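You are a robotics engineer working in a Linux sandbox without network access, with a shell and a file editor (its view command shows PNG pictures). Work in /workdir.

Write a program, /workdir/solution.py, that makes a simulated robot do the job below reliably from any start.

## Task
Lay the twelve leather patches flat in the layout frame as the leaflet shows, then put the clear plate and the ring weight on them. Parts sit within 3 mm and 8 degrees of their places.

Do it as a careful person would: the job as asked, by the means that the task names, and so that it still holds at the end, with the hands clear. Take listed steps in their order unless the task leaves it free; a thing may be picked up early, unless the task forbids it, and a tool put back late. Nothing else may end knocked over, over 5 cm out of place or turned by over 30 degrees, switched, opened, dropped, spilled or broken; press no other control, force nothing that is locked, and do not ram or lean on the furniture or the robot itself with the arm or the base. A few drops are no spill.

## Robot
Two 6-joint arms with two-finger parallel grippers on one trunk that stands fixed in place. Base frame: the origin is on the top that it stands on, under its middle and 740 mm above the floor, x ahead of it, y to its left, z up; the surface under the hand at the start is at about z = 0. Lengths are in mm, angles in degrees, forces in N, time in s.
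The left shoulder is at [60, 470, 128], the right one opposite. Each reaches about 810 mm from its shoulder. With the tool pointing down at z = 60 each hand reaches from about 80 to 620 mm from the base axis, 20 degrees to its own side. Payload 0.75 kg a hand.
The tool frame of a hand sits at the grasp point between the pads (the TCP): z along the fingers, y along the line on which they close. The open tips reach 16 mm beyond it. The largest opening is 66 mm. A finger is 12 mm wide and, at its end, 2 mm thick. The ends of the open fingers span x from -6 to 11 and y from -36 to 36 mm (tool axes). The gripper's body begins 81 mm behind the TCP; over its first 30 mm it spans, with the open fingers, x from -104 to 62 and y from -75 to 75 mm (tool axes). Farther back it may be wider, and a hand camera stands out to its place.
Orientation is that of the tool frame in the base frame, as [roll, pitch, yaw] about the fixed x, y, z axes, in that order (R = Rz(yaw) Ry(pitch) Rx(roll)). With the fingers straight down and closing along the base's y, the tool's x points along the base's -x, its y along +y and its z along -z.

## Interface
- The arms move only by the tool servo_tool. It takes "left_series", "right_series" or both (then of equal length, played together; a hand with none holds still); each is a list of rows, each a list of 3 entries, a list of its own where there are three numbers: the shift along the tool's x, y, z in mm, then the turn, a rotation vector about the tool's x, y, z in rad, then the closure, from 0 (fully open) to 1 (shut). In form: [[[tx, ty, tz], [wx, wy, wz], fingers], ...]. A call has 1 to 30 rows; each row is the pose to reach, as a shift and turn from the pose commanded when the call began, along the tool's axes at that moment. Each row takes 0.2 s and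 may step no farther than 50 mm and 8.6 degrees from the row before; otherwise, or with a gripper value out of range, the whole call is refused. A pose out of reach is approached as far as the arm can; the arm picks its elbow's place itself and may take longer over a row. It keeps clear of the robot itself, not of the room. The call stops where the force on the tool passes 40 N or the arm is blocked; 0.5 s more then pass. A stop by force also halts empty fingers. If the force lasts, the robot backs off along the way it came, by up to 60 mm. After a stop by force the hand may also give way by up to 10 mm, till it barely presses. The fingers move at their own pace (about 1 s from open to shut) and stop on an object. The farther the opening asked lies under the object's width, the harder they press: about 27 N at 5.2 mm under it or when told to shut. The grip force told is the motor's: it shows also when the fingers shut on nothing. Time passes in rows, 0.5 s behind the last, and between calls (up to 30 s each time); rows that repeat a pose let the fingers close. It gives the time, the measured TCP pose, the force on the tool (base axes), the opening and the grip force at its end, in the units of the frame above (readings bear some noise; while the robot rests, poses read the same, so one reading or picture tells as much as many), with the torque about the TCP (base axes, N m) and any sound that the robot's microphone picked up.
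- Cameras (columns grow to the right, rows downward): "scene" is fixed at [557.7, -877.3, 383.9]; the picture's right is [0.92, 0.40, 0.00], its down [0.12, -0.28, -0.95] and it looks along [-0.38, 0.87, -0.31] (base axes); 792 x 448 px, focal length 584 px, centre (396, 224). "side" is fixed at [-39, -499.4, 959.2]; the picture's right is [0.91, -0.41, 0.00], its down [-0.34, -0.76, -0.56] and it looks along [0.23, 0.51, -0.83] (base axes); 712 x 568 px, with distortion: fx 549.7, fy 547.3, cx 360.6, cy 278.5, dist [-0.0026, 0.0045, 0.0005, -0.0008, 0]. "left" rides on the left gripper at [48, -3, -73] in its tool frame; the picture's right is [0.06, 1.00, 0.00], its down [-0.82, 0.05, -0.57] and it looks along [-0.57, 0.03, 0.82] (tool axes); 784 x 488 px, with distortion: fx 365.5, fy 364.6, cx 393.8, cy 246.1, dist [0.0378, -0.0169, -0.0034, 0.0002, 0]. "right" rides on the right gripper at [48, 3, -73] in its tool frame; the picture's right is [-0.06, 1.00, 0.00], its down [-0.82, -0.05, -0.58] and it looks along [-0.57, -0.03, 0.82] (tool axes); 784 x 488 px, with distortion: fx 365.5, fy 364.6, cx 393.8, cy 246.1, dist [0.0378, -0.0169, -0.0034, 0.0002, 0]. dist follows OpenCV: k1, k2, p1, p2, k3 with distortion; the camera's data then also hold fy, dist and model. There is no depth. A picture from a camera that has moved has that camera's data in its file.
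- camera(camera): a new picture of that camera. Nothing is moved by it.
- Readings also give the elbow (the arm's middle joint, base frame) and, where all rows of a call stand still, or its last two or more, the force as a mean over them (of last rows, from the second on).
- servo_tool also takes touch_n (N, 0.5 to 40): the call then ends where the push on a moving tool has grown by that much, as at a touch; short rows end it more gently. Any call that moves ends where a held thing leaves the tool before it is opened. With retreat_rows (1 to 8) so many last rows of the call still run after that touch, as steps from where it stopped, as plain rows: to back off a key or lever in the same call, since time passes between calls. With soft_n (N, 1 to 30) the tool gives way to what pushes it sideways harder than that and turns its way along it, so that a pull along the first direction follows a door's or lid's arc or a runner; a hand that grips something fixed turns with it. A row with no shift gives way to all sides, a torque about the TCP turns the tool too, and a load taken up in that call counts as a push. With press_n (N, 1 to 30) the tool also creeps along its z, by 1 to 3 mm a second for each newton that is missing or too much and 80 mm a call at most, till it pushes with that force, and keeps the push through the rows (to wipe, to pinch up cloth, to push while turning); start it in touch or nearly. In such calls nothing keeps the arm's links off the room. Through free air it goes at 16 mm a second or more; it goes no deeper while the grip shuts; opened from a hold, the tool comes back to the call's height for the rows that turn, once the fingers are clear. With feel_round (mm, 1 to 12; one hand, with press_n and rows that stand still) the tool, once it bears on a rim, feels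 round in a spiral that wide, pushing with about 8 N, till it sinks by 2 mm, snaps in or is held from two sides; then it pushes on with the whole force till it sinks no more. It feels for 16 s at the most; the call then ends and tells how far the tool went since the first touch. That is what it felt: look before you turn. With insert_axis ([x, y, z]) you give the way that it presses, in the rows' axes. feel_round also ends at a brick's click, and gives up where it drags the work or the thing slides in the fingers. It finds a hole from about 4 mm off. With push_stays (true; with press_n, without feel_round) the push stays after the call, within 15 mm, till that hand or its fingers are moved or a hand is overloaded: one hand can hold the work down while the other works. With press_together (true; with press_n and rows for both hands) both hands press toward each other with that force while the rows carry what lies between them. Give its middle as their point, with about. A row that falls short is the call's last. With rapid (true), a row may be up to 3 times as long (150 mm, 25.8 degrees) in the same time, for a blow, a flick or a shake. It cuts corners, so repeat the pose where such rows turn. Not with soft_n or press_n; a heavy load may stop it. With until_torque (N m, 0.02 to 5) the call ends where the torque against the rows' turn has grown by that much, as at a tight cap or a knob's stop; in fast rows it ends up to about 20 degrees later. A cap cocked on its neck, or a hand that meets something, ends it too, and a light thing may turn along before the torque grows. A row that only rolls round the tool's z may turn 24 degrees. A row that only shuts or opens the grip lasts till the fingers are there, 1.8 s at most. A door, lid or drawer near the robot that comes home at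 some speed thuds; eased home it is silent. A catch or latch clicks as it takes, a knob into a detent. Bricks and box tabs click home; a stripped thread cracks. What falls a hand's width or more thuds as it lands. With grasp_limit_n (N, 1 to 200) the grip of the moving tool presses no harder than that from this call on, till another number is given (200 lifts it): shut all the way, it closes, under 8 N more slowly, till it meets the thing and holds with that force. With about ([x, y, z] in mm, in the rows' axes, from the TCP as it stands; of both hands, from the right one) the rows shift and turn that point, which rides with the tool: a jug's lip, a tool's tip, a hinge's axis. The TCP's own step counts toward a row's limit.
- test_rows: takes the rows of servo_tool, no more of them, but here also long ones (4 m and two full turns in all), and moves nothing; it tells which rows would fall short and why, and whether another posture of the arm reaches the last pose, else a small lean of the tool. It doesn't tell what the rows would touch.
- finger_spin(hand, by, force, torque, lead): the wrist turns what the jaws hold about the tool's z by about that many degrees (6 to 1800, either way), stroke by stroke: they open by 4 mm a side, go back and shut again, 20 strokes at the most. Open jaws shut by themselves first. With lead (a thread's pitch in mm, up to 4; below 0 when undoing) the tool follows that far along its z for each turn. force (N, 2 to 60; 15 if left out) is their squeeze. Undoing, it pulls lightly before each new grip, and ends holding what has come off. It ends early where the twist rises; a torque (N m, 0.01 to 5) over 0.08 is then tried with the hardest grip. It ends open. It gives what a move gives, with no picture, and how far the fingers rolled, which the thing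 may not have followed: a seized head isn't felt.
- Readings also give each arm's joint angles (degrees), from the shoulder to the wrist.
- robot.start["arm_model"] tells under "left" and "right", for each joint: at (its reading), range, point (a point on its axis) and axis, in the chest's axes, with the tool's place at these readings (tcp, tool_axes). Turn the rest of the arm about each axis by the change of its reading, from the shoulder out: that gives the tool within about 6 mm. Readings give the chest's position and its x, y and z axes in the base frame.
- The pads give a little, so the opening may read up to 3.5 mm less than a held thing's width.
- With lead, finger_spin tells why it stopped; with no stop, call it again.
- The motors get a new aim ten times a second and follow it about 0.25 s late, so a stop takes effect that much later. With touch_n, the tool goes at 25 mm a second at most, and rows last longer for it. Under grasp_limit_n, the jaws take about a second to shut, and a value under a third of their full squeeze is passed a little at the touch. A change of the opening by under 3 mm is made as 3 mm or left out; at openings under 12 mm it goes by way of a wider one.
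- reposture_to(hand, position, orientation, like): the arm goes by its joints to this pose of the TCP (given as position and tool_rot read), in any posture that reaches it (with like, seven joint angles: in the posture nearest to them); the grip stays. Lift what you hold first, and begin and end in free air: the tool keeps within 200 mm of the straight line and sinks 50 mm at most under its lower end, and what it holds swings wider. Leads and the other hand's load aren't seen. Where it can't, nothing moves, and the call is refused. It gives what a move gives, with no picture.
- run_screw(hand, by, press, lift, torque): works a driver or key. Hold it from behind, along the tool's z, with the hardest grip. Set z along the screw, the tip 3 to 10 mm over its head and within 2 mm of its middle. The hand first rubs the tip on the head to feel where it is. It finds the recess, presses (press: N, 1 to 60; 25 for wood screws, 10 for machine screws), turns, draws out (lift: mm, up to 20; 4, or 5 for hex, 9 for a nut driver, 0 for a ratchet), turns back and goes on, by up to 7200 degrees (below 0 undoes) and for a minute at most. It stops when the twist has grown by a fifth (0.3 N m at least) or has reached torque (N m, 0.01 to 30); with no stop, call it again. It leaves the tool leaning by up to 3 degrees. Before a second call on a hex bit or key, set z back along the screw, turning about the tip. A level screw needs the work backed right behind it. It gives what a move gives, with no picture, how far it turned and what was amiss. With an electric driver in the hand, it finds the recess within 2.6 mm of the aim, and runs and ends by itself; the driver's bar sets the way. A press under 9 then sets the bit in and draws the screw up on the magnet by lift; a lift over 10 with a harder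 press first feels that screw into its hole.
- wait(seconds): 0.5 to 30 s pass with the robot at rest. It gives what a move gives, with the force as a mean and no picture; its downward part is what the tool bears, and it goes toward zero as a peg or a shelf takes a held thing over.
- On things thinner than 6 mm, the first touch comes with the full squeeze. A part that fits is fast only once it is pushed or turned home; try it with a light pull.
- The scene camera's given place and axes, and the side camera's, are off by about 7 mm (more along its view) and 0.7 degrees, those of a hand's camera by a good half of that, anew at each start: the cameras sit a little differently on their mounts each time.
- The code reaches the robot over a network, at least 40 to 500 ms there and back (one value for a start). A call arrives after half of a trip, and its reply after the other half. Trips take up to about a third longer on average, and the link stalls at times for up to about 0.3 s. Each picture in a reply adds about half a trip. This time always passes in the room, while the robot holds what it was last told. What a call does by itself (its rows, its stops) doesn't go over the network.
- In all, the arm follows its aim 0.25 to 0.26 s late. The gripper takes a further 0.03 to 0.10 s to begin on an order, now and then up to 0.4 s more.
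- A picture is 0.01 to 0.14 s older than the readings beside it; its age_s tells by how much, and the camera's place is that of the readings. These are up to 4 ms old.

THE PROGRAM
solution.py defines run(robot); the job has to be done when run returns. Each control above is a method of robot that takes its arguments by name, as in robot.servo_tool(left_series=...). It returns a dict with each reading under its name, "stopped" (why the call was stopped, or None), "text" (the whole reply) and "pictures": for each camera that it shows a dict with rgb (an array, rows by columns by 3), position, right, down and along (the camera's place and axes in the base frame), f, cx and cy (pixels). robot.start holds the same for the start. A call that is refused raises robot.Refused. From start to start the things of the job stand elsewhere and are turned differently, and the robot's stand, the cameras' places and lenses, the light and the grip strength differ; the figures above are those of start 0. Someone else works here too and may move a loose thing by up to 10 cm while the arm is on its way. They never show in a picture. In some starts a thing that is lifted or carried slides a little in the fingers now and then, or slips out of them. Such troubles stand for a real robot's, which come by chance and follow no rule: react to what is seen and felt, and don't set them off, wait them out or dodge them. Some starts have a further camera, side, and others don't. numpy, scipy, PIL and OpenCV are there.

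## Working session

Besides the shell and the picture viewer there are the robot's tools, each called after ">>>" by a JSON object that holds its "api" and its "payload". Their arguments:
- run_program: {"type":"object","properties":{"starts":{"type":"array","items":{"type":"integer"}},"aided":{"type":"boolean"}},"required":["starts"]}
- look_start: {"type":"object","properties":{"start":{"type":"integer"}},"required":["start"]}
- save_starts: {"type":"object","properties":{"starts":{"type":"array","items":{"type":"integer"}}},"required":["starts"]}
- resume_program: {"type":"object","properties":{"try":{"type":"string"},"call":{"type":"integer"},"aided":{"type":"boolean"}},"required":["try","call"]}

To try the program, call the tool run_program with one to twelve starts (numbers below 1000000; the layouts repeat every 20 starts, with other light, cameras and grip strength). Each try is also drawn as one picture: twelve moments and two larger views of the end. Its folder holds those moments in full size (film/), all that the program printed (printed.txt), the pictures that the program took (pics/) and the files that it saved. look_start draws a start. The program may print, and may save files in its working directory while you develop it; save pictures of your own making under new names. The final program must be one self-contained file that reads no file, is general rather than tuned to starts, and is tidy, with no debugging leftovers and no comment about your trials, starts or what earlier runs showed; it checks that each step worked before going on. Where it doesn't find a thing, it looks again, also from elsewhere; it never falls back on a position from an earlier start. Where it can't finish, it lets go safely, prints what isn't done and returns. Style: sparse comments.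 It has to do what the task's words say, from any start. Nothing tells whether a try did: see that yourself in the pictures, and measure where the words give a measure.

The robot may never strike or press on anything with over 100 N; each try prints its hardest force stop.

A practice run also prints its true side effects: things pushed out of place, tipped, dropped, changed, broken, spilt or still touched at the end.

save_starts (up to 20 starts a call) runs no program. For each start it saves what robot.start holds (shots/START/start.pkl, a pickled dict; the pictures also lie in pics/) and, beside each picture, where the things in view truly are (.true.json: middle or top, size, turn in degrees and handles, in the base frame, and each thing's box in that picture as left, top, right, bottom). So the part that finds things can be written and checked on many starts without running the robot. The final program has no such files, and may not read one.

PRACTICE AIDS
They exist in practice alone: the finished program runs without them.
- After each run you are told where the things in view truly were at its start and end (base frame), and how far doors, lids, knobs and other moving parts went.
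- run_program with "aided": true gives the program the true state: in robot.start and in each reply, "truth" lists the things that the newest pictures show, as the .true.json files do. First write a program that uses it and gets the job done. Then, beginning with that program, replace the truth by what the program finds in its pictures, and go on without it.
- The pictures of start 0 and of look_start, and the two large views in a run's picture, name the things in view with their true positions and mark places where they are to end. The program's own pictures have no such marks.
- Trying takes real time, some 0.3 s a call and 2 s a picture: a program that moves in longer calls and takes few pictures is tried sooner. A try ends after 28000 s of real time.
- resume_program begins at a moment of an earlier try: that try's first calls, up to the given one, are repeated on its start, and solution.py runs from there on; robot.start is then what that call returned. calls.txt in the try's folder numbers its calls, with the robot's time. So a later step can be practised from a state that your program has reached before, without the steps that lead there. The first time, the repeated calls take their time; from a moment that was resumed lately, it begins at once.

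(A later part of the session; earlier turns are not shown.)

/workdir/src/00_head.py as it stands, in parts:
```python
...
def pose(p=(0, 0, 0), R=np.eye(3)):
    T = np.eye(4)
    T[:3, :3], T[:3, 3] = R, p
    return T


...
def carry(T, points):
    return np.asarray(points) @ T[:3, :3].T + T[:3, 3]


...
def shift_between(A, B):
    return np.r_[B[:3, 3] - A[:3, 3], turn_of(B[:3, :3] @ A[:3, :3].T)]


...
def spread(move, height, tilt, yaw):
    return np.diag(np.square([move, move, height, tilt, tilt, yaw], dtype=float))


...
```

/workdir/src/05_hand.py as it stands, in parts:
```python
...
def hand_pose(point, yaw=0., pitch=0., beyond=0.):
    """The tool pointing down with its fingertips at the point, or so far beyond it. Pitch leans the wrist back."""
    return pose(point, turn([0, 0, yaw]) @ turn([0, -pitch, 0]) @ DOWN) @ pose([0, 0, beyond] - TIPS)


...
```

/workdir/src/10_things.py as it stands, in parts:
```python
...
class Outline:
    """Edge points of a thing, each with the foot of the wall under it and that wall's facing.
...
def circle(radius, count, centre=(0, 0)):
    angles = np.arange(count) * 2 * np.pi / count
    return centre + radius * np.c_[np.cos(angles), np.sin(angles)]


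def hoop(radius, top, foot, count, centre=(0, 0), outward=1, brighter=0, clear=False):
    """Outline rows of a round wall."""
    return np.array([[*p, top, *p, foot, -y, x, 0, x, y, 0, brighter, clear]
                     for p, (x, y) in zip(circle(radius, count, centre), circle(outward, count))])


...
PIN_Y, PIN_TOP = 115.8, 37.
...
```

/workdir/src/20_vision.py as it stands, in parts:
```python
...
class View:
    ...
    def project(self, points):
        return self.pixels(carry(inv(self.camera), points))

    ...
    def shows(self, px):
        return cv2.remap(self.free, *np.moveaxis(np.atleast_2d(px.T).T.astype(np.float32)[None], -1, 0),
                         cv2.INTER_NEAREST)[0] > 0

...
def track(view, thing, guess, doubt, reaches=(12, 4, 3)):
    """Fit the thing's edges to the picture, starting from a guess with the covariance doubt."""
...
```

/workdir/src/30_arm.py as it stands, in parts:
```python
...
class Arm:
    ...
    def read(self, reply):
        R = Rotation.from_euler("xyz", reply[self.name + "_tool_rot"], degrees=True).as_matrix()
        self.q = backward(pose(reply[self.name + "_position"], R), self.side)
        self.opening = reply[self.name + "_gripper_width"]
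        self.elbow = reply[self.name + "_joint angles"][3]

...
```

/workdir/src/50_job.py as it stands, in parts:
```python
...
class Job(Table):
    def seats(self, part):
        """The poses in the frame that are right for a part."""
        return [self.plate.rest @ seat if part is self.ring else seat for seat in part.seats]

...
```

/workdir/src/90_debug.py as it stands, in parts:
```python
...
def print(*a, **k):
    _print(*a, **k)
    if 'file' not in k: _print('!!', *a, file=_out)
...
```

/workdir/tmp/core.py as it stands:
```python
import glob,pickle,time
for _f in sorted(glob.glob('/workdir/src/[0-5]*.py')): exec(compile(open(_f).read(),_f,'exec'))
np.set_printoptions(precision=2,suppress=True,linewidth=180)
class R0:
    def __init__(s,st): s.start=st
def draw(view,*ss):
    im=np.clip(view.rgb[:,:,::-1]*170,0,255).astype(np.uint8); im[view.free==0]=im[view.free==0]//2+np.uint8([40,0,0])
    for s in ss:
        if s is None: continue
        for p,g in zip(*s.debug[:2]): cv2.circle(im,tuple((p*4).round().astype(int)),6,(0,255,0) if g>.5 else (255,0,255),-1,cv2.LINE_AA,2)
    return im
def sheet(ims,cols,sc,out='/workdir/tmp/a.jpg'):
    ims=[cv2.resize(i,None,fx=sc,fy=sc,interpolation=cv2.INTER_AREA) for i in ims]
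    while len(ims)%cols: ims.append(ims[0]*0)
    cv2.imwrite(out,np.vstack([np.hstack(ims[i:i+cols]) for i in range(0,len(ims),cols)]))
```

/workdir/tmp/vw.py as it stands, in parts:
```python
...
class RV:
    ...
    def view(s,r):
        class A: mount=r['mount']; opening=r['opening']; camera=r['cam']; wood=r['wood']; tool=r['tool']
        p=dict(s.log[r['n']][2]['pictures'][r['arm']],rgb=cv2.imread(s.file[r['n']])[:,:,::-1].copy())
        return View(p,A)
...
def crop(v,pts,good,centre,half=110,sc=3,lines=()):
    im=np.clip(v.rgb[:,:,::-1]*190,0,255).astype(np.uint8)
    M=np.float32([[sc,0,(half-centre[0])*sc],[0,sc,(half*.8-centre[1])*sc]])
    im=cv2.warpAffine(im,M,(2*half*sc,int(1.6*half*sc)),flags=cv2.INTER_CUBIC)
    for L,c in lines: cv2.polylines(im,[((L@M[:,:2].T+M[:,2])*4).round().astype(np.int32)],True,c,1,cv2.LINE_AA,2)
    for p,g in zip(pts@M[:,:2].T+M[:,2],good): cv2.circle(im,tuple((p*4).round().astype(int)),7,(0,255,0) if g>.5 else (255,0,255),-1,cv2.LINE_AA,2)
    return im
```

View /workdir/runs/022_start5/film.png

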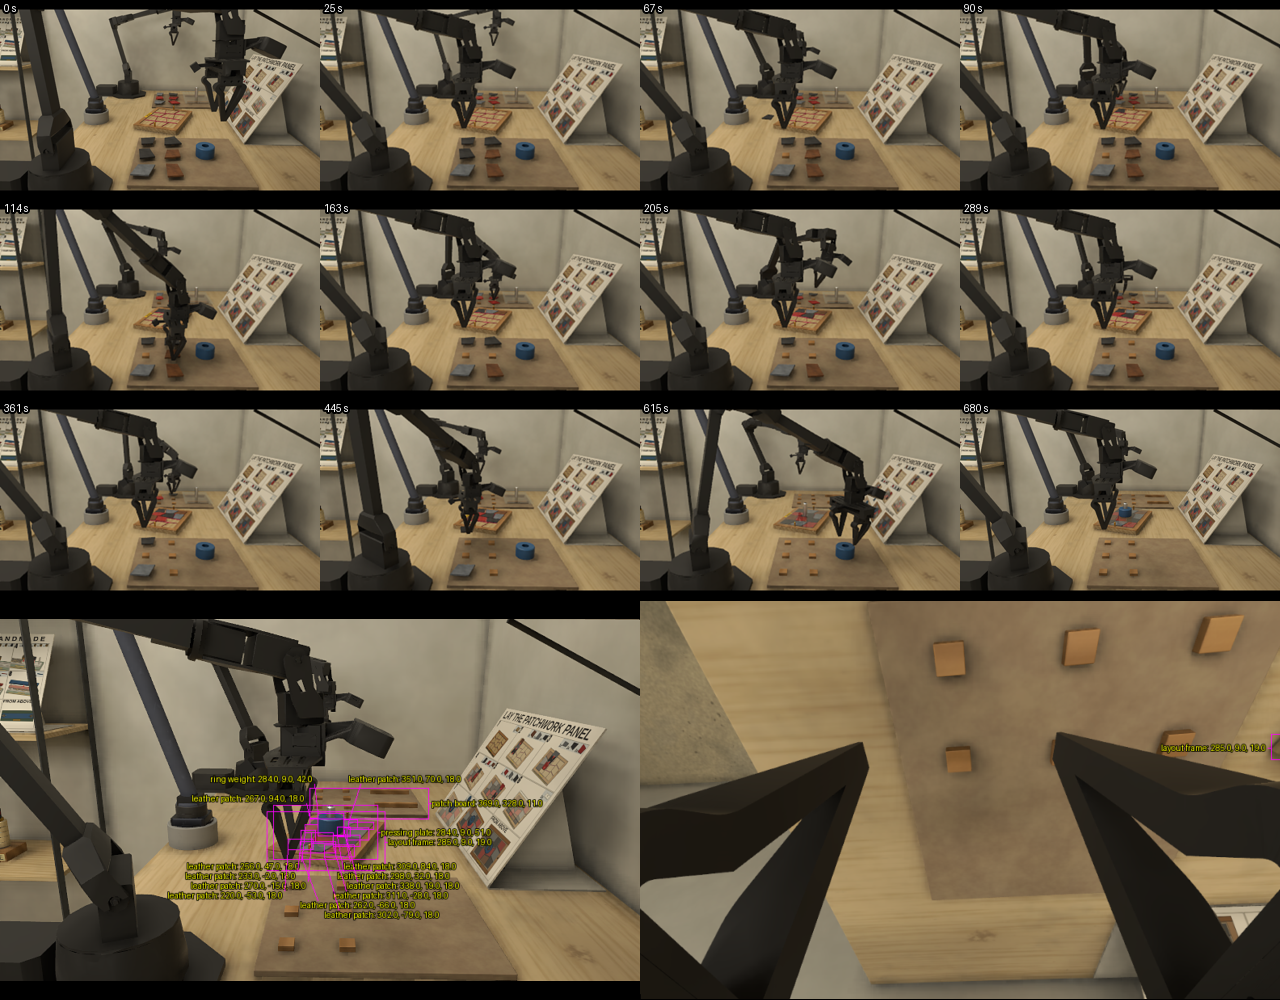

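```bash
cd /workdir && (git init -q . 2>/dev/null; printf 'runs\nshots\ntmp\nstart*\n' > .gitignore; git add -A >/dev/null; git -c user.name=a -c user.email=a@b commit -qm "first complete run")
grep -n -B7 "not seen in the hand\|not where it was" runs/022_start5/dbg.txt | cut -c1-160
cat > tmp/t23.py <<'E'
exec(open('/workdir/tmp/core.py').read()); exec(open('/workdir/tmp/vw.py').read())
import sys
R=RV(sys.argv[1] if '_' in sys.argv[1] else int(sys.argv[1])); ims=[]; half=int(sys.argv[2])
for a in sys.argv[3:]:
    n,*k=a.split(':'); rs=[q for q in R.views if q['n']==int(n) and (k[0] in q['name'] if k else q['name']!='layout frame')]
    r=rs[-1]; v=R.view(r); th=R.things[r['name']]
    print(n,r['who'],r['name'],[q['seen'] and round(q['seen'][1],2) for q in rs],v.bright)
    T=r['guess']; L=[(v.project(carry(T,np.c_[th.corners,[th.height]*len(th.corners)])),(0,255,255))]
    s=r['seen'] or (0,0,0,np.zeros((0,2)),[])
    ims.append(crop(v,s[3],s[4],v.project(carry(T,[0,0,th.height/2])),lines=L,half=half,sc=3) if half else draw(v))
    if not half:
        for p,g in zip(s[3],s[4]): cv2.circle(ims[-1],tuple((p*4).round().astype(int)),6,(0,255,0) if g>.5 else (255,0,255),-1,cv2.LINE_AA,2)
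        cv2.polylines(ims[-1],[L[0][0].round().astype(np.int32)],True,(0,255,255),1,cv2.LINE_AA)
c=min(len(ims),2 if len(ims)<5 else 3); sheet(ims,c,min(1,1500/c/ims[0].shape[1]))
E
python3 - <<'E'
import pickle
v=pickle.load(open('/workdir/runs/022_start5/views.pkl','rb'))
print([(r['n'],r['who'],r['name'][:5],r['seen'] and round(r['seen'][1],2)) for r in v if not r['seen'] or r['seen'][1]<.76])
E
```

```text
371-      -> grey patch of column 2 [251.7  412.98  11.18 -11.58  -0.41  -9.51] seen-est [-0.   -0.02  0.02 -0.02  0.   -0.02]
372-STEP grey patch of column 2 call 208 t 266.9
373-  fetch grey patch of column 2
374-    plan left cost 18 width 34.5 play 14 tilt 0 yaw -82 at [251.7  412.98  11.18 -11.58  -0.41  -9.51]
375-      [pic 210 left]
376-      sight grey patch of column 2: agree 0.50 share 1.00 shift [ 0.58 -1.03  2.13 -0.36 -0.51 -0.44]
377-      sight grey patch of column 2: agree 0.51 share 1.00 shift [-0.87 -2.95  1.56 -0.17 -0.08  3.01]
378:!! again: the grey patch of column 2 is not where it was
--
512-      [pic 298 left]
513-      look black patch of column 3: agree 0.88 share 0.80 shift [-0.17  0.15  1.45 -0.03 -0.17 -0.36]
514-      sight layout frame: agree 0.97 share 0.21 shift [ 0.03  0.2  -0.49  0.03  0.02  0.01]
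515-      -> layout frame [288.59   9.89   0.14   0.    -0.04 -18.77] seen-est [ 0.02  0.04 -0.12 -0.01  0.01  0.  ]
516-      [pic 300 left]
517-      look black patch of column 3: agree 0.75 share 0.80 shift [-0.03  0.1   0.08  0.   -0.03 -0.  ]
518-      look black patch of column 3: agree 0.72 share 0.80 shift [-0.    0.09  0.   -0.16 -0.21 -0.08]
519:!! again: the black patch of column 3 is not seen in the hand
--
932-      -> layout frame [288.07   9.7    0.17   0.02  -0.02 -18.81] seen-est [ 0.06 -0.05 -0.07  0.02  0.01 -0.  ]
933-    lined up [ 0.43 -0.53 60.43  0.18 -0.03 -0.02]
934-  thread right 
935-      descend 1 [-0.16 -0.8  -2.56 -0.26  0.15  0.01]
936-      [pic 528 right]
937-      look ring weight: agree 0.59 share 0.78 shift [ 0.    0.04  0.01 -0.02 -0.01  0.  ]
938-      look ring weight: agree 0.52 share 0.79 shift [ 0.86  2.34 -2.16  2.08 -0.28  0.01]
939:!! again: the ring weight is not seen in the hand
[(82, 'check', 'grey ', np.float64(0.75)), (130, 'sight', 'red p', np.float64(0.57)), (166, 'check', 'black', np.float64(0.74)), (172, 'check', 'black', np.float64(0.46)), (177, 'check', 'black', np.float64(0.47)), (210, 'sight', 'grey ', np.float64(0.5)), (210, 'sight', 'grey ', np.float64(0.51)), (268, 'look', 'red p', np.float64(0.67)), (300, 'look', 'black', np.float64(0.75)), (300, 'look', 'black', np.float64(0.72)), (321, 'look', 'black', np.float64(0.75)), (334, 'check', 'black', np.float64(0.58)), (452, 'review', 'black', np.float64(0.61)), (452, 'review', 'brown', None), (452, 'review', 'black', None), (457, 'check', 'black', np.float64(0.57)), (468, 'check', 'black', np.float64(0.75)), (478, 'check', 'black', np.float64(0.56)), (499, 'look', 'clear', np.float64(0.69)), (501, 'look', 'clear', np.float64(0.7)), (505, 'look', 'clear', np.float64(0.71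)), (507, 'look', 'clear', np.float64(0.73)), (523, 'look', 'ring ', np.float64(0.68)), (526, 'look', 'ring ', np.float64(0.64)), (528, 'look', 'ring ', np.float64(0.59)), (528, 'look', 'ring ', np.float64(0.52)), (550, 'look', 'ring ', np.float64(0.68)), (552, 'look', 'ring ', np.float64(0.68)), (557, 'look', 'ring ', np.float64(0.68)), (559, 'look', 'ring ', np.float64(0.69)), (566, 'check', 'ring ', np.float64(0.67))]bash: git: command not found
bash: git: command not found
```

```bash
cd /workdir && rm -f .gitignore; mkdir -p tmp/bak && cp -r src tmp/bak/src_022; python3 tmp/t23.py 22 110 82 166 172 130 210 300 334 457 528
```

```text
82 check grey patch of column 1 [np.float64(0.75)] 0.5129239
166 check black patch of column 2 [np.float64(0.74)] 0.5122761
172 check black patch of column 2 [np.float64(0.46)] 0.5124956
130 sight red patch of column 2 [np.float64(0.57), np.float64(1.0)] 0.37820122
210 sight grey patch of column 2 [np.float64(0.5), np.float64(0.51)] 0.5468819
300 look black patch of column 3 [np.float64(0.75), np.float64(0.72)] 0.50424236
334 check black patch of column 3 [np.float64(0.58)] 0.5006231
457 check black patch of column 2 [np.float64(0.57)] 0.43978184
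528 look ring weight [np.float64(0.59), np.float64(0.52)] 0.5840409
```

View /workdir/tmp/a.jpg

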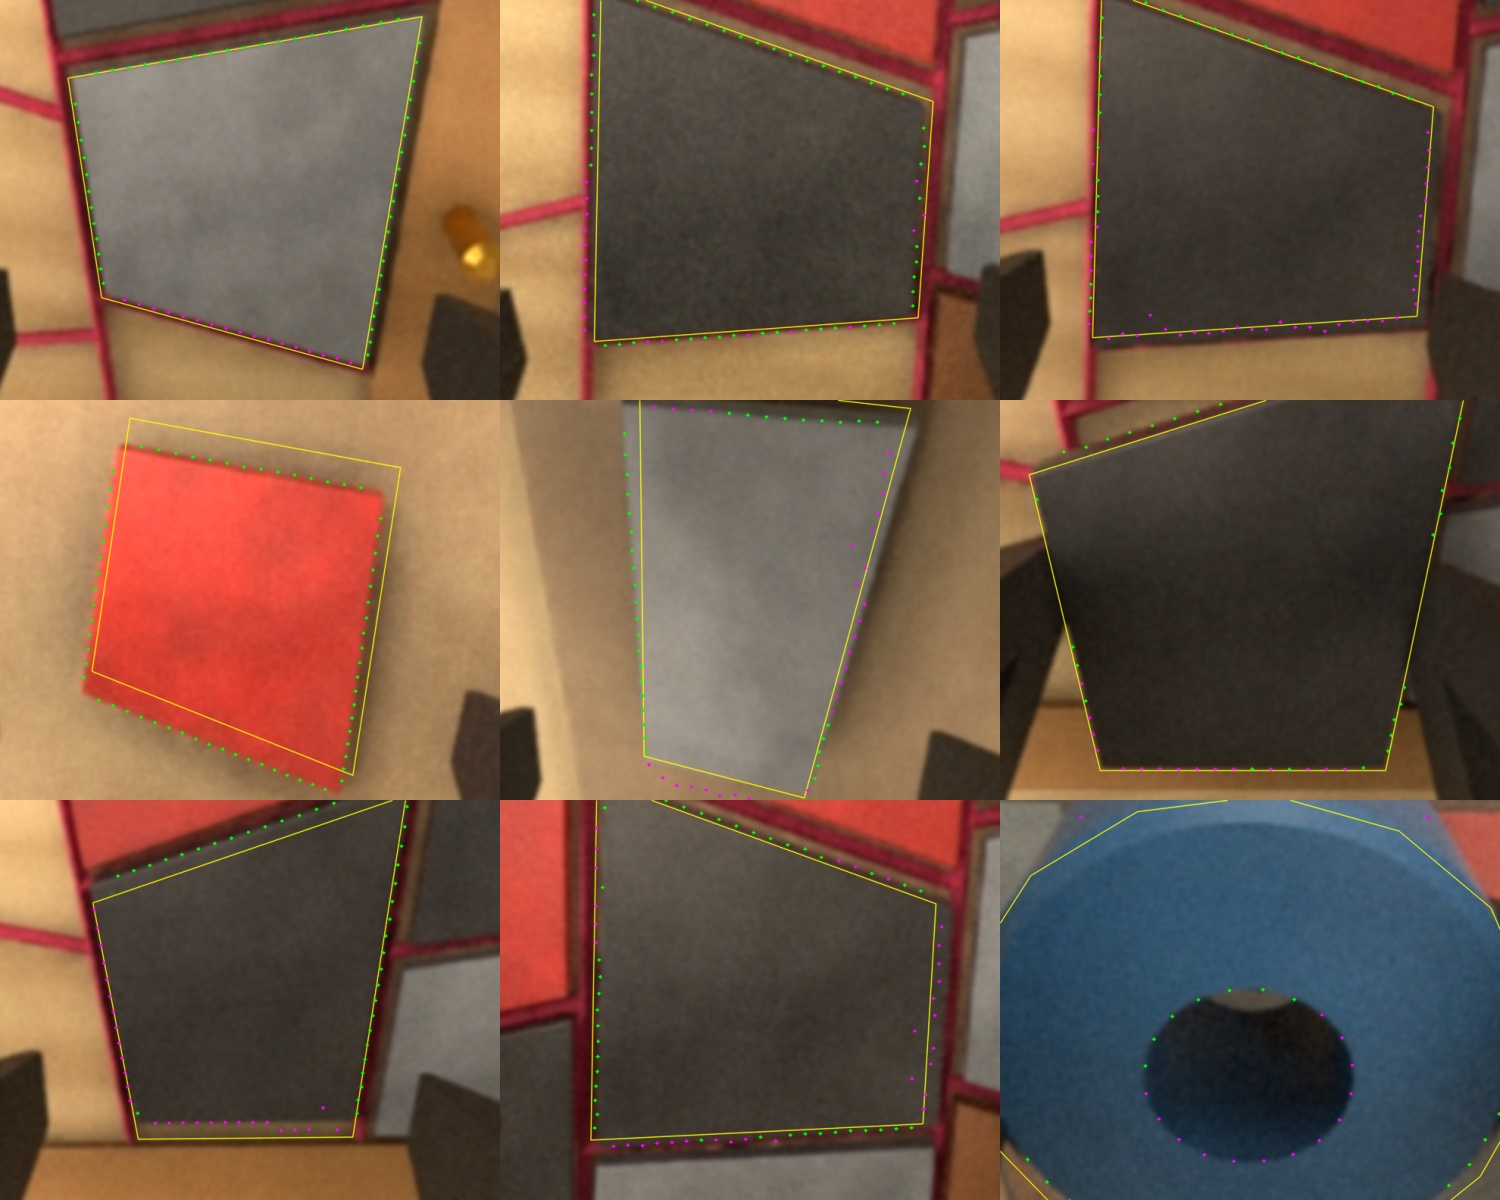

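```bash
cd /workdir && sed -n 1,70p runs/022_start5/dbg.txt | cut -c1-200 | grep -v "^      ->" | head -60; sed -n 358,392p runs/022_start5/dbg.txt | cut -c1-160
cat > tmp/t24.py <<'E'
exec(open('/workdir/tmp/core.py').read()); exec(open('/workdir/tmp/vw.py').read())
R=RV(22); rs=[r for r in R.views if r['name']=='ring weight']; th=R.things['ring weight']; V=[R.view(r) for r in rs]
print([(r['n'],r['who']) for r in rs])
for bore,rad,bev,H in ((10,27,2,32),(10.3,27,2,32),(10.6,27,2,32),(11,27,2,32),(9.6,27,2,32),(10.3,27,1.5,32),(10.3,27,2.5,32)):
    BORE_RADIUS,RING_RADIUS,RING_BEVEL=bore,rad,bev
    ss=[track(v,th,r['guess'],r['doubt'],r['reaches']) for r,v in zip(rs,V)]
    print(bore,rad,bev,np.array([s.agree for s in ss]),'bore res',np.mean([np.median(s.debug[2][-20:]) for s in ss]).round(2),'clarity',np.median(ss[3].debug[3][-20:]).round(2))
E
python3 tmp/t24.py
```

```text
  calibrate right
      [pic 4 right]
      detect layout frame: agree 0.99 share 0.71 shift [-1.34 -0.21  4.37 -1.16  3.35  1.56]
      [pic 6 right]
      sight layout frame: agree 0.97 share 0.57 shift [-1.15  0.81  0.27  0.56 -0.33  0.01]
      [pic 8 right]
      sight layout frame: agree 0.98 share 0.77 shift [ 1.95 -0.4   1.79  0.24 -0.14  0.06]
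  survey right
      [pic 10 right]
      detect black patch of column 1: agree 1.00 share 0.80 shift [ 0.1  -1.28 -0.57 -0.1  -0.01  2.29]
      detect black patch of column 1: agree 0.55 share 1.00 shift [ 1.92 -0.82 -0.76  0.13 -0.02 -2.82]
      detect grey patch of column 1: agree 0.82 share 1.00 shift [ 2.44 -0.69 -1.01  0.04  0.13 -2.57]
      detect grey patch of column 1: agree 0.75 share 1.00 shift [ 1.52  0.04 -0.36  0.11  0.02  7.79]
      detect brown patch of column 1: agree 0.99 share 0.62 shift [ 0.14 -3.01  0.74  0.01 -0.06  4.89]
      detect black patch of column 2: agree 1.00 share 1.00 shift [ 0.43 -0.9  -0.72  0.07  0.03  1.96]
      detect black patch of column 2: agree 0.61 share 1.00 shift [ 1.32 -0.63 -0.31  0.12  0.05 -1.97]
      detect grey patch of column 2: agree 0.62 share 0.85 shift [-0.26  0.43  0.8  -0.01  0.02  1.99]
      detect brown patch of column 3: agree 0.72 share 0.62 shift [ 1.86 -2.35  0.63 -0.03 -0.01  2.22]
      detect black patch of column 3: agree 0.63 share 1.00 shift [ 0.17 -1.66 -0.51  0.02  0.04  1.56]
      detect black patch of column 3: agree 0.60 share 0.86 shift [ 0.94  0.99  0.46 -0.05  0.01  0.93]
      detect black patch of column 4: agree 0.98 share 1.00 shift [-0.02  1.04  1.71 -0.    0.01  0.94]
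      detect black patch of column 4: agree 0.71 share 1.00 shift [ 1.35 -0.5   1.83 -0.25 -0.05  3.4 ]
      detect black patch of column 4: agree 0.58 share 1.00 shift [ 0.48  2.82  1.61 -0.03 -0.1   2.96]
      detect grey patch of column 4: agree 0.99 share 1.00 shift [ 0.74 -0.85 -1.51 -0.2   0.01  2.76]
      [pic 12 right]
      detect brown patch of column 1: agree 0.95 share 1.00 shift [-0.58 -1.6  -0.38  0.11  0.04 -1.72]
      detect brown patch of column 3: agree 0.92 share 1.00 shift [ 1.05 -0.32 -0.78 -0.15 -0.01 -2.1 ]
      detect ring weight: agree 0.88 share 0.79 shift [-1.85  0.59  3.45  0.41  0.7  -0.  ]
      [pic 14 right]
    found [('layout fr', [303.0, 5.0, 0.0]), ('black pat', [246.0, -316.0, 17.0]), ('brown pat', [321.0, -318.0, 17.0]), ('black pat', [322.0, -230.0, 17.0]), ('brown pat', [321.0, -404.0, 17.0]), ('b
  calibrate left
      [pic 17 left]
      detect layout frame: agree 1.00 share 0.75 shift [ 0.54 -1.43 -2.65  2.32 -1.49  0.17]
      [pic 19 left]
      sight layout frame: agree 0.98 share 0.59 shift [ 0.18 -0.24 -0.3   0.09 -0.27  0.06]
      [pic 21 left]
      sight layout frame: agree 0.93 share 0.55 shift [ 0.37  0.17  0.48 -0.1  -0.52  0.13]
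  survey left
      [pic 23 left]
      detect grey patch of column 1: agree 1.00 share 0.84 shift [ 0.68 -1.97 -3.34  0.09  0.04  1.09]
      detect grey patch of column 1: agree 0.72 share 0.64 shift [ 1.26  1.77  0.37 -0.01  0.02  4.55]
      detect red patch of column 2: agree 1.00 share 1.00 shift [ 1.13  0.27 -1.53  0.04  0.11  0.88]
      detect grey patch of column 2: agree 1.00 share 0.67 shift [ 1.73  1.08 -0.1  -0.01 -0.03 -2.21]
      detect red patch of column 3: agree 1.00 share 0.91 shift [ 0.19 -1.7  -1.29  0.12  0.13 -0.11]
      detect red patch of column 3: agree 0.56 share 1.00 shift [ 3.62  0.57  0.75 -0.    0.    3.18]
      detect black patch of column 3: agree 0.61 share 0.66 shift [ 2.5   0.22  0.53  0.03  0.01 -1.85]
      detect black patch of column 3: agree 0.62 share 0.71 shift [ 2.7   0.97  0.35  0.   -0.02  0.83]
      detect red patch of column 4: agree 1.00 share 1.00 shift [ 0.94 -0.71 -0.87 -0.01  0.   -1.17]
      [pic 25 left]
      detect grey patch of column 2: agree 1.00 share 0.49 shift [-2.19  0.51 -0.91 -0.1   0.02 -1.4 ]
      detect black patch of column 3: agree 1.00 share 0.88 shift [ 0.94 -0.32  2.43  0.07 -0.09 -1.37]
      detect clear plate: agree 0.85 share 0.67 shift [ 0.01  0.48  0.61 -0.37 -0.15  0.22]
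      [pic 195 right]
      [pic 197 left]
      [pic 199 right]
      detect grey patch of column 2: agree 0.66 share 1.00 shift [ 0.78 -6.15 -2.12 10.05  9.9   2.62]
      [pic 202 left]
      detect grey patch of column 2: agree 0.61 share 1.00 shift [ 3.9   1.17 -8.4  -0.05  3.42  0.54]
      detect grey patch of column 2: agree 0.60 share 0.82 shift [-0.73 -0.65  4.95 -1.78 -1.08  0.26]
      [pic 205 right]
      detect grey patch of column 2: agree 0.70 share 1.00 shift [-0.13 -6.9  -7.39  5.23  5.47 -2.37]
      detect grey patch of column 2: agree 0.71 share 1.00 shift [0.43 0.78 3.9  6.99 5.1  1.89]
      [pic 208 left]
      detect grey patch of column 2: agree 0.86 share 1.00 shift [ -0.3    2.95   2.18 -11.58   0.8    2.43]
      detect grey patch of column 2: agree 0.85 share 0.69 shift [ 0.94  2.64  2.64 -0.22  1.62 -0.72]
      -> grey patch of column 2 [251.7  412.98  11.18 -11.58  -0.41  -9.51] seen-est [-0.   -0.02  0.02 -0.02  0.   -0.02]
STEP grey patch of column 2 call 208 t 266.9
  fetch grey patch of column 2
    plan left cost 18 width 34.5 play 14 tilt 0 yaw -82 at [251.7  412.98  11.18 -11.58  -0.41  -9.51]
      [pic 210 left]
      sight grey patch of column 2: agree 0.50 share 1.00 shift [ 0.58 -1.03  2.13 -0.36 -0.51 -0.44]
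      sight grey patch of column 2: agree 0.51 share 1.00 shift [-0.87 -2.95  1.56 -0.17 -0.08  3.01]
!! again: the grey patch of column 2 is not where it was
STEP grey patch of column 2 call 210 t 272.9
  find grey patch of column 2
      [pic 212 left]
      detect grey patch of column 2: agree 1.00 share 1.00 shift [-0.01 -0.9  -0.22  0.66 -0.8  -2.08]
      detect grey patch of column 2: agree 0.59 share 1.00 shift [ 0.88 -0.51 18.71  0.18  0.12 -2.07]
      -> grey patch of column 2 [250.74 413.9   18.06   0.71  -0.77  -8.09] seen-est [-0.   -0.    0.   -0.01  0.01  0.01]
STEP grey patch of column 2 call 212 t 278.8
  fetch grey patch of column 2
    plan left cost 18 width 34.5 play 14 tilt 0 yaw -82 at [250.74 413.9   18.06   0.71  -0.77  -8.09]
      [pic 214 left]
      sight grey patch of column 2: agree 0.99 share 1.00 shift [ 0.6   0.8   0.23 -0.78  0.5  -0.08]
      -> grey patch of column 2 [251.43 414.2   18.24  -0.11  -0.35  -8.21] seen-est [ 0.09  0.16  0.03 -0.    0.   -0.01]
      settle True 0 [-0.98 -0.96 -0.36 -0.15 -0.    0.32]
      [pic 216 left]
[(514, 'sight'), (516, 'sight'), (523, 'look'), (526, 'look'), (528, 'look'), (528, 'look'), (541, 'sight'), (543, 'sight'), (550, 'look'), (552, 'look'), (557, 'look'), (559, 'look'), (566, 'check')]
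10 27 2 [0.81 0.78 0.68 0.64 0.59 0.52 0.78 0.78 0.68 0.68 0.68 0.69 0.67] bore res -0.41 clarity 0.31
10.3 27 2 [0.81 0.78 0.66 0.66 0.67 0.75 0.78 0.78 0.7  0.7  0.7  0.7  0.68] bore res 0.39 clarity 0.3
10.6 27 2 [0.56 0.49 0.45 0.48 0.42 0.73 0.59 0.49 0.48 0.44 0.46 0.44 0.65] bore res 1.41 clarity 0.3
11 27 2 [0.49 0.5  0.33 0.47 0.39 0.48 0.53 0.49 0.41 0.37 0.39 0.43 0.49] bore res 0.19 clarity 0.2
9.6 27 2 [0.51 0.5  0.46 0.41 0.38 0.54 0.62 0.49 0.44 0.48 0.48 0.45 0.5 ] bore res -0.94 clarity 0.29
10.3 27 1.5 [0.79 0.78 0.66 0.66 0.6  0.72 0.78 0.76 0.7  0.68 0.68 0.68 0.64] bore res 0.13 clarity 0.3
10.3 27 2.5 [0.68 0.71 0.48 0.55 0.56 0.53 0.66 0.66 0.51 0.52 0.54 0.51 0.68] bore res 0.7 clarity 0.3
```

```bash
cd /workdir && python3 tmp/t23.py 22 0 514:ring 526:ring 566:ring 501:plate
```

```text
514 sight ring weight [np.float64(0.81)] 0.46116737
526 look ring weight [np.float64(0.64)] 0.5153719
566 check ring weight [np.float64(0.67)] 0.5161102
501 look clear plate [np.float64(0.7)] 0.45940727
```

View /workdir/tmp/a.jpg

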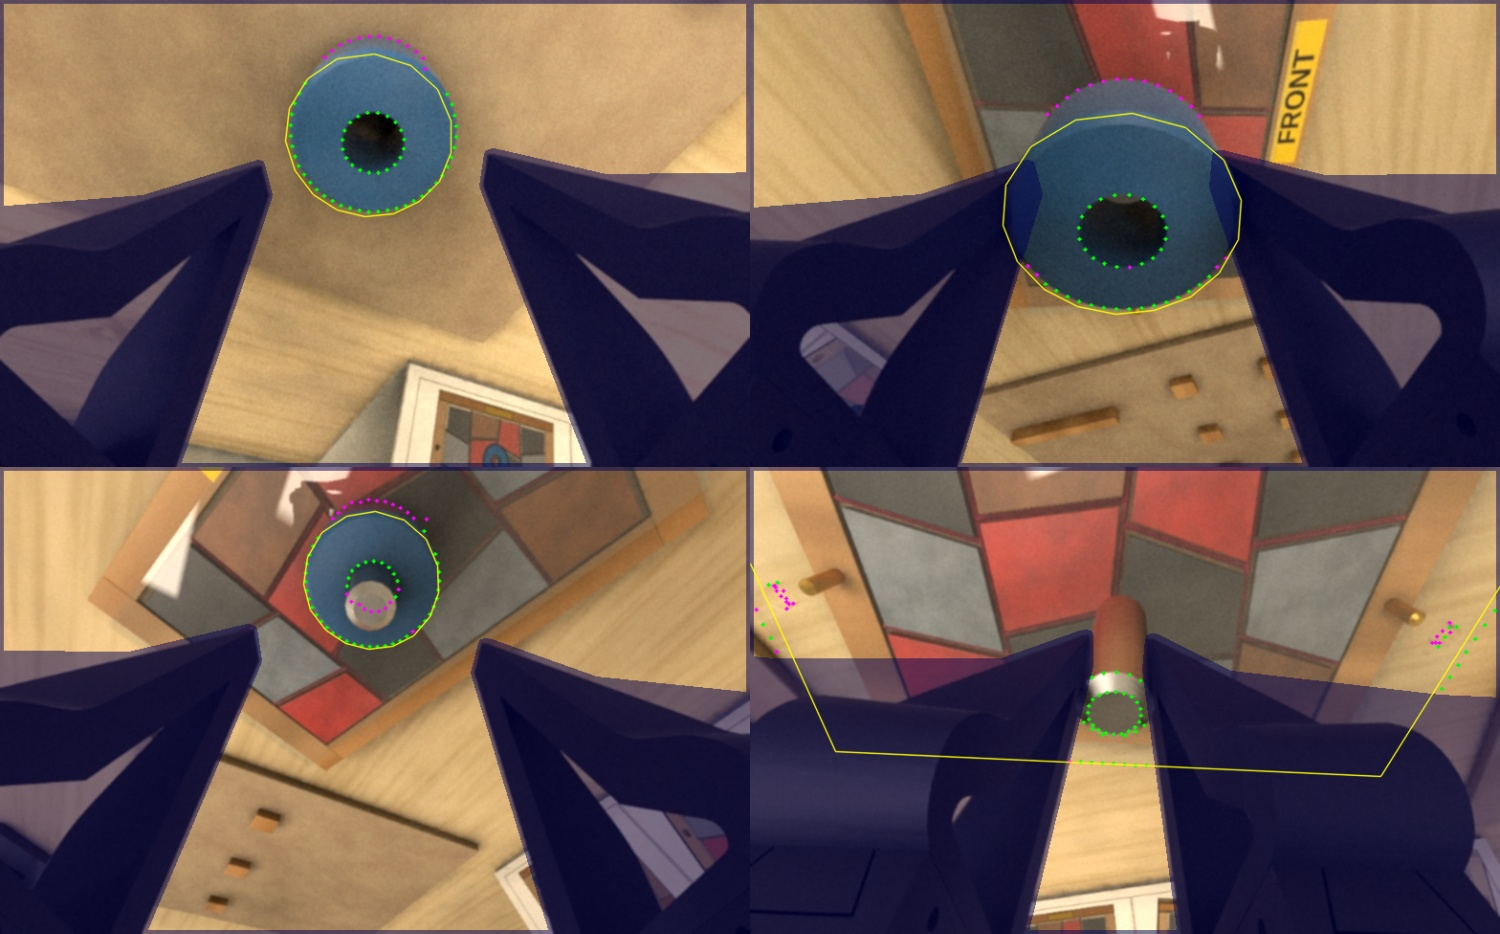

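```bash
cd /workdir && cat > tmp/t24.py <<'E'
exec(open('/workdir/tmp/core.py').read()); exec(open('/workdir/tmp/vw.py').read())
R=RV(22); rs=[r for r in R.views if r['name']=='ring weight']; th=R.things['ring weight']; V=[R.view(r) for r in rs]
def outline(eye):
    low, high = hoop(rad,lo,lo,48),hoop(rad,hi,hi,48)
    near = ((eye - low[:, :3]) * low[:, 9:12]).sum(1) > 0
    return Outline([low[near], high[~near], hoop(bore, 32,32, 20, outward=-1)])
th.outline=outline
for bore,rad,lo,hi in ((10.15,27,0,30),(10.15,27,-2,30),(10.15,27,-4,30),(10.15,27,4,30),(10.15,27,6,30),(10,27,0,30.5),(10,27,0,30),(10,27,-2,30)):
    ss=[track(v,th,r['guess'],spread(3,3,.3,1),(10,4,3)) for r,v in zip(rs,V)]
    print(bore,rad,lo,hi,np.array([s.agree for s in ss]),'\n     low res',np.array([np.median(s.debug[2][:8]) for s in ss]),'clar',np.median(ss[3].debug[3][:8]).round(2), 'z',np.array([s.pose[2,3] for s in ss])[[0,1,6,7,-1]])
rs=[r for r in R.views if r['name']=='clear plate']; th=R.things['clear plate']
for r in rs:
    s=track(R.view(r),th,r['guess'],r['doubt'],r['reaches']); P=carry(inv(s.pose),s.debug[4]); g=s.debug[1]
    hole=norm(abs(P[:,:2])-[0,PIN_Y],axis=1)<5; post=P[:,2]>30; edge=~hole&~post
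    print(r['n'],r['who'],[(int(m.sum()),round(g[m].mean(),2)) for m in (edge,hole,post) if m.any()],np.sqrt(np.diag(inv(s.info+inv(r['doubt'])))),shift_between(r['guess'],s.pose))
E
python3 tmp/t24.py
```

```text
10.15 27 0 30 [0.81 0.78 0.69 0.67 0.6  0.6  0.78 0.78 0.7  0.7  0.68 0.68 0.66] 
     low res [-1.24 -1.19 -0.81 -0.63 -0.41 -0.41 -0.03 -0.67 -0.04  0.14  0.19 -0.17 -1.12] clar 0.09 z [ 7.8   7.72 -0.64 -0.22 25.1 ]
10.15 27 -2 30 [0.81 0.78 0.68 0.65 0.58 0.58 0.78 0.78 0.7  0.7  0.68 0.68 0.66] 
     low res [-1.43 -1.89 -2.33 -2.18 -1.82 -1.82 -0.48 -0.71 -1.28 -1.08 -1.08 -1.43 -1.4 ] clar 0.09 z [ 7.8   7.72 -0.64 -0.21 25.05]
10.15 27 -4 30 [0.81 0.78 0.66 0.67 0.58 0.58 0.78 0.78 0.7  0.7  0.68 0.68 0.66] 
     low res [-0.51 -0.67 -0.5   0.58 -0.84 -0.84 -0.6  -0.49  0.1   0.39 -0.07  0.18 -1.74] clar 0.03 z [ 7.81  7.72 -0.63 -0.21 25.03]
10.15 27 4 30 [0.81 0.78 0.68 0.64 0.59 0.59 0.78 0.78 0.7  0.7  0.68 0.68 0.67] 
     low res [-0.1   0.33  1.61  2.04  1.43  1.43  0.88  0.49 -0.14 -0.75 -0.81  0.15 -0.1 ] clar 0.09 z [ 7.81  7.72 -0.63 -0.21 25.07]
10.15 27 6 30 [0.81 0.78 0.66 0.64 0.58 0.58 0.78 0.78 0.7  0.7  0.68 0.68 0.67] 
     low res [ 0.71  1.19 -0.45 -0.79 -0.16 -0.16  1.4   1.05  0.32 -0.21 -0.01 -0.78  0.38] clar 0.07 z [ 7.79  7.72 -0.65 -0.22 25.1 ]
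10 27 0 30.5 [0.81 0.72 0.51 0.48 0.43 0.43 0.78 0.78 0.5  0.5  0.52 0.5  0.63] 
     low res [-1.12 -1.44 -1.34 -1.03 -0.77 -0.77 -0.15 -0.82 -0.38 -0.1  -0.08 -0.32 -1.15] clar 0.09 z [ 7.4   7.3  -1.07 -0.65 24.6 ]
10 27 0 30 [0.81 0.78 0.64 0.62 0.58 0.58 0.78 0.78 0.68 0.68 0.68 0.68 0.64] 
     low res [-1.14 -1.44 -2.11 -2.38 -2.17 -2.17 -0.2  -0.89 -1.29 -1.06 -1.02 -1.41 -1.38] clar 0.09 z [ 7.88  7.85 -0.5  -0.08 25.18]
10 27 -2 30 [0.81 0.78 0.64 0.62 0.58 0.58 0.78 0.78 0.68 0.68 0.68 0.68 0.66] 
     low res [-0.98 -1.66  0.39  1.13 -0.52 -0.52 -0.69 -0.8  -0.85 -0.43 -0.41 -0.87 -1.6 ] clar 0.03 z [ 7.9   7.85 -0.49 -0.09 25.16]
491 sight [(50, np.float64(0.88)), (24, np.float64(0.6)), (40, np.float64(0.88))] [0.12 0.06 0.13 0.05 0.1  0.1 ] [-2.19  0.46  0.26  0.29  0.19  0.  ]
493 sight [(43, np.float64(0.92)), (24, np.float64(0.61)), (40, np.float64(0.86))] [0.1  0.06 0.1  0.04 0.08 0.08] [-0.5   0.06 -0.2   0.05  0.13  0.09]
499 look [(19, np.float64(0.82)), (24, np.float64(0.27)), (32, np.float64(0.92))] [0.15 0.08 0.15 0.07 0.11 0.11] [ 0.12 -0.27  1.75  0.    0.14  0.25]
501 look [(19, np.float64(0.82)), (24, np.float64(0.25)), (32, np.float64(0.96))] [0.15 0.08 0.14 0.06 0.1  0.11] [-0.07  0.07  0.06  0.03  0.04 -0.16]
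505 look [(19, np.float64(0.82)), (24, np.float64(0.34)), (32, np.float64(0.93))] [0.14 0.07 0.11 0.06 0.11 0.11] [ 0.08 -0.04 -0.01 -0.02 -0.06  0.01]
507 look [(19, np.float64(0.56)), (24, np.float64(0.5)), (32, np.float64(1.0))] [0.16 0.08 0.11 0.07 0.16 0.11] [ 0.11 -0.   -0.12  0.02 -0.04  0.08]
511 check [(50, np.float64(0.8)), (24, np.float64(0.71)), (40, np.float64(0.98))] [0.11 0.07 0.13 0.06 0.1  0.1 ] [-0.51  0.08 -0.86  0.01  0.27  0.01]
```

```bash
cd /workdir && python3 tmp/t23.py 22 0 452:frame 6:frame; python3 - <<'E'
import json,glob,numpy as np
for s in range(20):
    T={}
    for f in glob.glob('/workdir/shots/%d/pics/*.true.json'%s):
        d=json.load(open(f)); d=d.get('things',d) if isinstance(d,dict) else d
        for t in d: T[(t['name'],tuple(t['centre']))]=t
    P=np.array([k[1] for k in T if 'leather' in k[0]]); o=lambda n:[k[1] for k in T if n in k[0]]
    L,R=P[P[:,1]>0],P[P[:,1]<0]
    print(s,'L',L[:,0].min(),L[:,0].max(),L[:,1].min(),L[:,1].max(),'R',R[:,0].min(),R[:,0].max(),R[:,1].min(),R[:,1].max(),o('ring'),o('plate'))
E
```

```text
452 sight layout frame [np.float64(0.99)] 0.4575977
6 sight layout frame [np.float64(0.97)] 0.51966155
0 L 195.0 276.0 213.0 387.0 R 196.0 281.0 -402.0 -226.0 [(424.0, 11.0, 16.0)] [(397.0, 296.0, 51.0)]
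1 L 251.0 333.0 263.0 439.0 R 255.0 334.0 -326.0 -153.0 [(122.0, -6.0, 16.0)] [(454.0, 355.0, 51.0)]
2 L 240.0 325.0 231.0 407.0 R 241.0 324.0 -374.0 -200.0 [(451.0, -86.0, 16.0)] [(446.0, 308.0, 51.0)]
3 L 248.0 329.0 281.0 455.0 R 232.0 319.0 -326.0 -150.0 [(483.0, -185.0, 25.0)] [(451.0, 369.0, 51.0)]
4 L 244.0 325.0 263.0 438.0 R 231.0 310.0 -343.0 -171.0 [(478.0, -227.0, 25.0)] [(447.0, 352.0, 51.0)]
5 L 248.0 329.0 239.0 414.0 R 233.0 311.0 -398.0 -224.0 [(402.0, -300.0, 25.0)] [(451.0, 329.0, 51.0)]
6 L 200.0 281.0 261.0 436.0 R 181.0 270.0 -341.0 -163.0 [(342.0, -158.0, 25.0)] [(403.0, 346.0, 51.0)]
7 L 244.0 325.0 263.0 438.0 R 240.0 321.0 -345.0 -172.0 [(438.0, -344.0, 25.0)] [(447.0, 352.0, 51.0)]
8 L 244.0 325.0 263.0 438.0 R 222.0 311.0 -324.0 -147.0 [(373.0, -364.0, 25.0)] [(447.0, 352.0, 51.0)]
9 L 244.0 325.0 263.0 438.0 R 228.0 307.0 -320.0 -148.0 [(446.0, -184.0, 25.0)] [(447.0, 352.0, 51.0)]
10 L 247.0 329.0 273.0 449.0 R 240.0 319.0 -342.0 -170.0 [(499.0, -233.0, 25.0)] [(451.0, 365.0, 51.0)]
11 L 244.0 325.0 263.0 438.0 R 229.0 307.0 -330.0 -158.0 [(438.0, -321.0, 25.0)] [(447.0, 352.0, 51.0)]
12 L 244.0 325.0 213.0 388.0 R 228.0 325.0 -388.0 -209.0 [(485.0, -193.0, 25.0)] [(447.0, 302.0, 51.0)]
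13 L 251.0 334.0 274.0 451.0 R 232.0 311.0 -328.0 -156.0 [(398.0, -273.0, 25.0)] [(455.0, 367.0, 51.0)]
14 L 244.0 325.0 263.0 438.0 R 233.0 326.0 -327.0 -149.0 [(431.0, -148.0, 25.0)] [(447.0, 352.0, 51.0)]
15 L 244.0 325.0 263.0 438.0 R 227.0 306.0 -351.0 -177.0 [(397.0, -350.0, 25.0)] [(447.0, 352.0, 51.0)]
16 L 193.0 277.0 281.0 456.0 R 196.0 275.0 -323.0 -151.0 [(441.0, -260.0, 25.0)] [(398.0, 358.0, 51.0)]
17 L 244.0 326.0 272.0 447.0 R 230.0 309.0 -346.0 -173.0 [(454.0, 26.0, 16.0)] [(447.0, 355.0, 51.0)]
18 L 242.0 327.0 230.0 406.0 R 226.0 304.0 -389.0 -217.0 [(475.0, -106.0, 16.0)] [(448.0, 307.0, 51.0)]
19 L 244.0 325.0 263.0 438.0 R 223.0 302.0 -320.0 -148.0 [(427.0, -301.0, 25.0)] [(447.0, 352.0, 51.0)]
```

View /workdir/tmp/a.jpg

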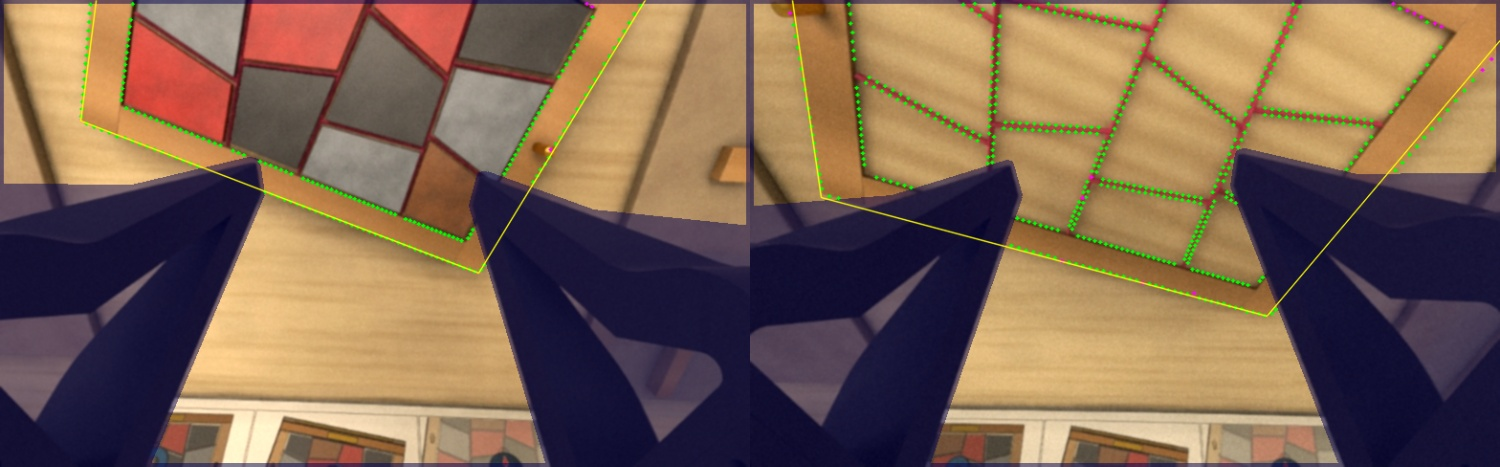

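```bash
cd /workdir && cat > tmp/t25.py <<'E'
exec(open('/workdir/tmp/core.py').read()); exec(open('/workdir/tmp/vw.py').read())
R=RV(22); r=[q for q in R.views if q['n']==452][0]; v=R.view(r)
def share(T,pts):
    v.arm.camera=T@r['mount']; return v.shows(v.project(pts)).mean()
ring=np.c_[circle(30,24),np.zeros(24)]
for z,pitch in ((150,-12),(105,-12),(150,0),(180,-12),(150,-20)):
    print(z,pitch)
    for y in (0,60,110,150):
        print('  y',y,' '.join('%3d'%(99*share(hand_pose([0,0,z],0,pitch),ring+[x,y,21])) for x in range(-150,151,15)))
print('       ',' '.join('%3d'%x for x in range(-150,151,15)))
for z,pitch in ((125,-12),(150,-12),(150,0),(170,-12),(150,-20)):
    print(z,pitch,[(dx,round(min(share(hand_pose([dx,0,z],0,pitch),carry(p.seats[0],p.edges.top)) for p in R.patches),2)) for dx in range(-30,61,15)])
E
python3 tmp/t25.py | sed 's/np.float64//g'
```

```text
150 -12
  y 0   0   0   0   0  24  41  57  78  99  99  99  99  99  99  99  99  99  99  99  99  99
  y 60   0   0   0   0  28  45  61  86  99  99  90  86  82  70  70  74  86  99  99  99  99
  y 110   0   0   0   0  33  49  66  94  99  99  86  61  45  33   4  20  33  37  41  49  57
  y 150   0   0   0  12  37  53  70  99  99  99  99  78  57  41  24   0   0   0   0   0   8
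105 -12
  y 0   0   0   0   0   4  33  49  66  99  99  99  99  99  99  99  99  99  99  99  99  99
  y 60   0   0   0   0  16  37  53  70  99  90  82  78  74  53  57  66  74  86  99  99  99
  y 110   0   0   0   0  20  41  57  74  99  99  78  57  45  24   0   0  20  28  37  41  49
  y 150   0   0   0   0  20  33  45  61  99  99  99  66  49  33   4   0   0   0   0   0   0
150 0
  y 0   0   0   0   0   0   0  28  45  61  82  99  99  99  99  99  99  99  99  99  99  99
  y 60   0   0   0   0   0   0  33  49  66  90  99  99  90  82  78  74  74  82  99  99  99
  y 110   0   0   0   0   0  12  37  49  70  99  99  99  86  61  45  28  16  24  33  41  49
  y 150   0   0   0   0   0  16  37  53  70  99  99  99  99  78  61  45  28   0   0   0   0
180 -12
  y 0   0   0   0   0  33  49  66  90  99  99  99  99  99  99  99  99  99  99  99  99  99
  y 60   0   0   0  12  37  53  70  99  99  99  99  90  82  78  78  82  99  99  99  99  99
  y 110   0   0   0  20  37  53  70  99  99  99  99  70  57  37  28  24  33  41  49  57  61
  y 150   0   0   0  20  41  57  74  99  99  99  99  86  61  45  28   4   0   0   0   0  16
150 -20
  y 0   0   0   0  33  49  66  90  99  99  99  99  99  99  99  99  99  99  99  99  99  99
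  y 60   0   0  12  37  53  70  99  99  99  90  82  78  66  70  74  82  99  99  99  99  99
  y 110   0   0  20  37  53  74  99  99  99  78  61  45  28   0  16  24  33  41  49  57  57
  y 150   0   0  24  41  57  78  99  99  99  99  74  53  41  20   0   0   0   0   0   0  16
        -150 -135 -120 -105 -90 -75 -60 -45 -30 -15   0  15  30  45  60  75  90 105 120 135 150
125 -12 [(-30, (0.5)), (-15, (0.42)), (0, (0.36)), (15, (0.49)), (30, (0.29)), (45, (0.0)), (60, (0.0))]
150 -12 [(-30, (0.56)), (-15, (0.47)), (0, (0.45)), (15, (0.54)), (30, (0.37)), (45, (0.0)), (60, (0.0))]
150 0 [(-30, (0.5)), (-15, (0.57)), (0, (0.4)), (15, (0.0)), (30, (0.0)), (45, (0.0)), (60, (0.0))]
170 -12 [(-30, (0.59)), (-15, (0.53)), (0, (0.52)), (15, (0.58)), (30, (0.4)), (45, (0.0)), (60, (0.0))]
150 -20 [(-30, (0.52)), (-15, (0.55)), (0, (0.47)), (15, (0.42)), (30, (0.62)), (45, (0.43)), (60, (0.0))]
```

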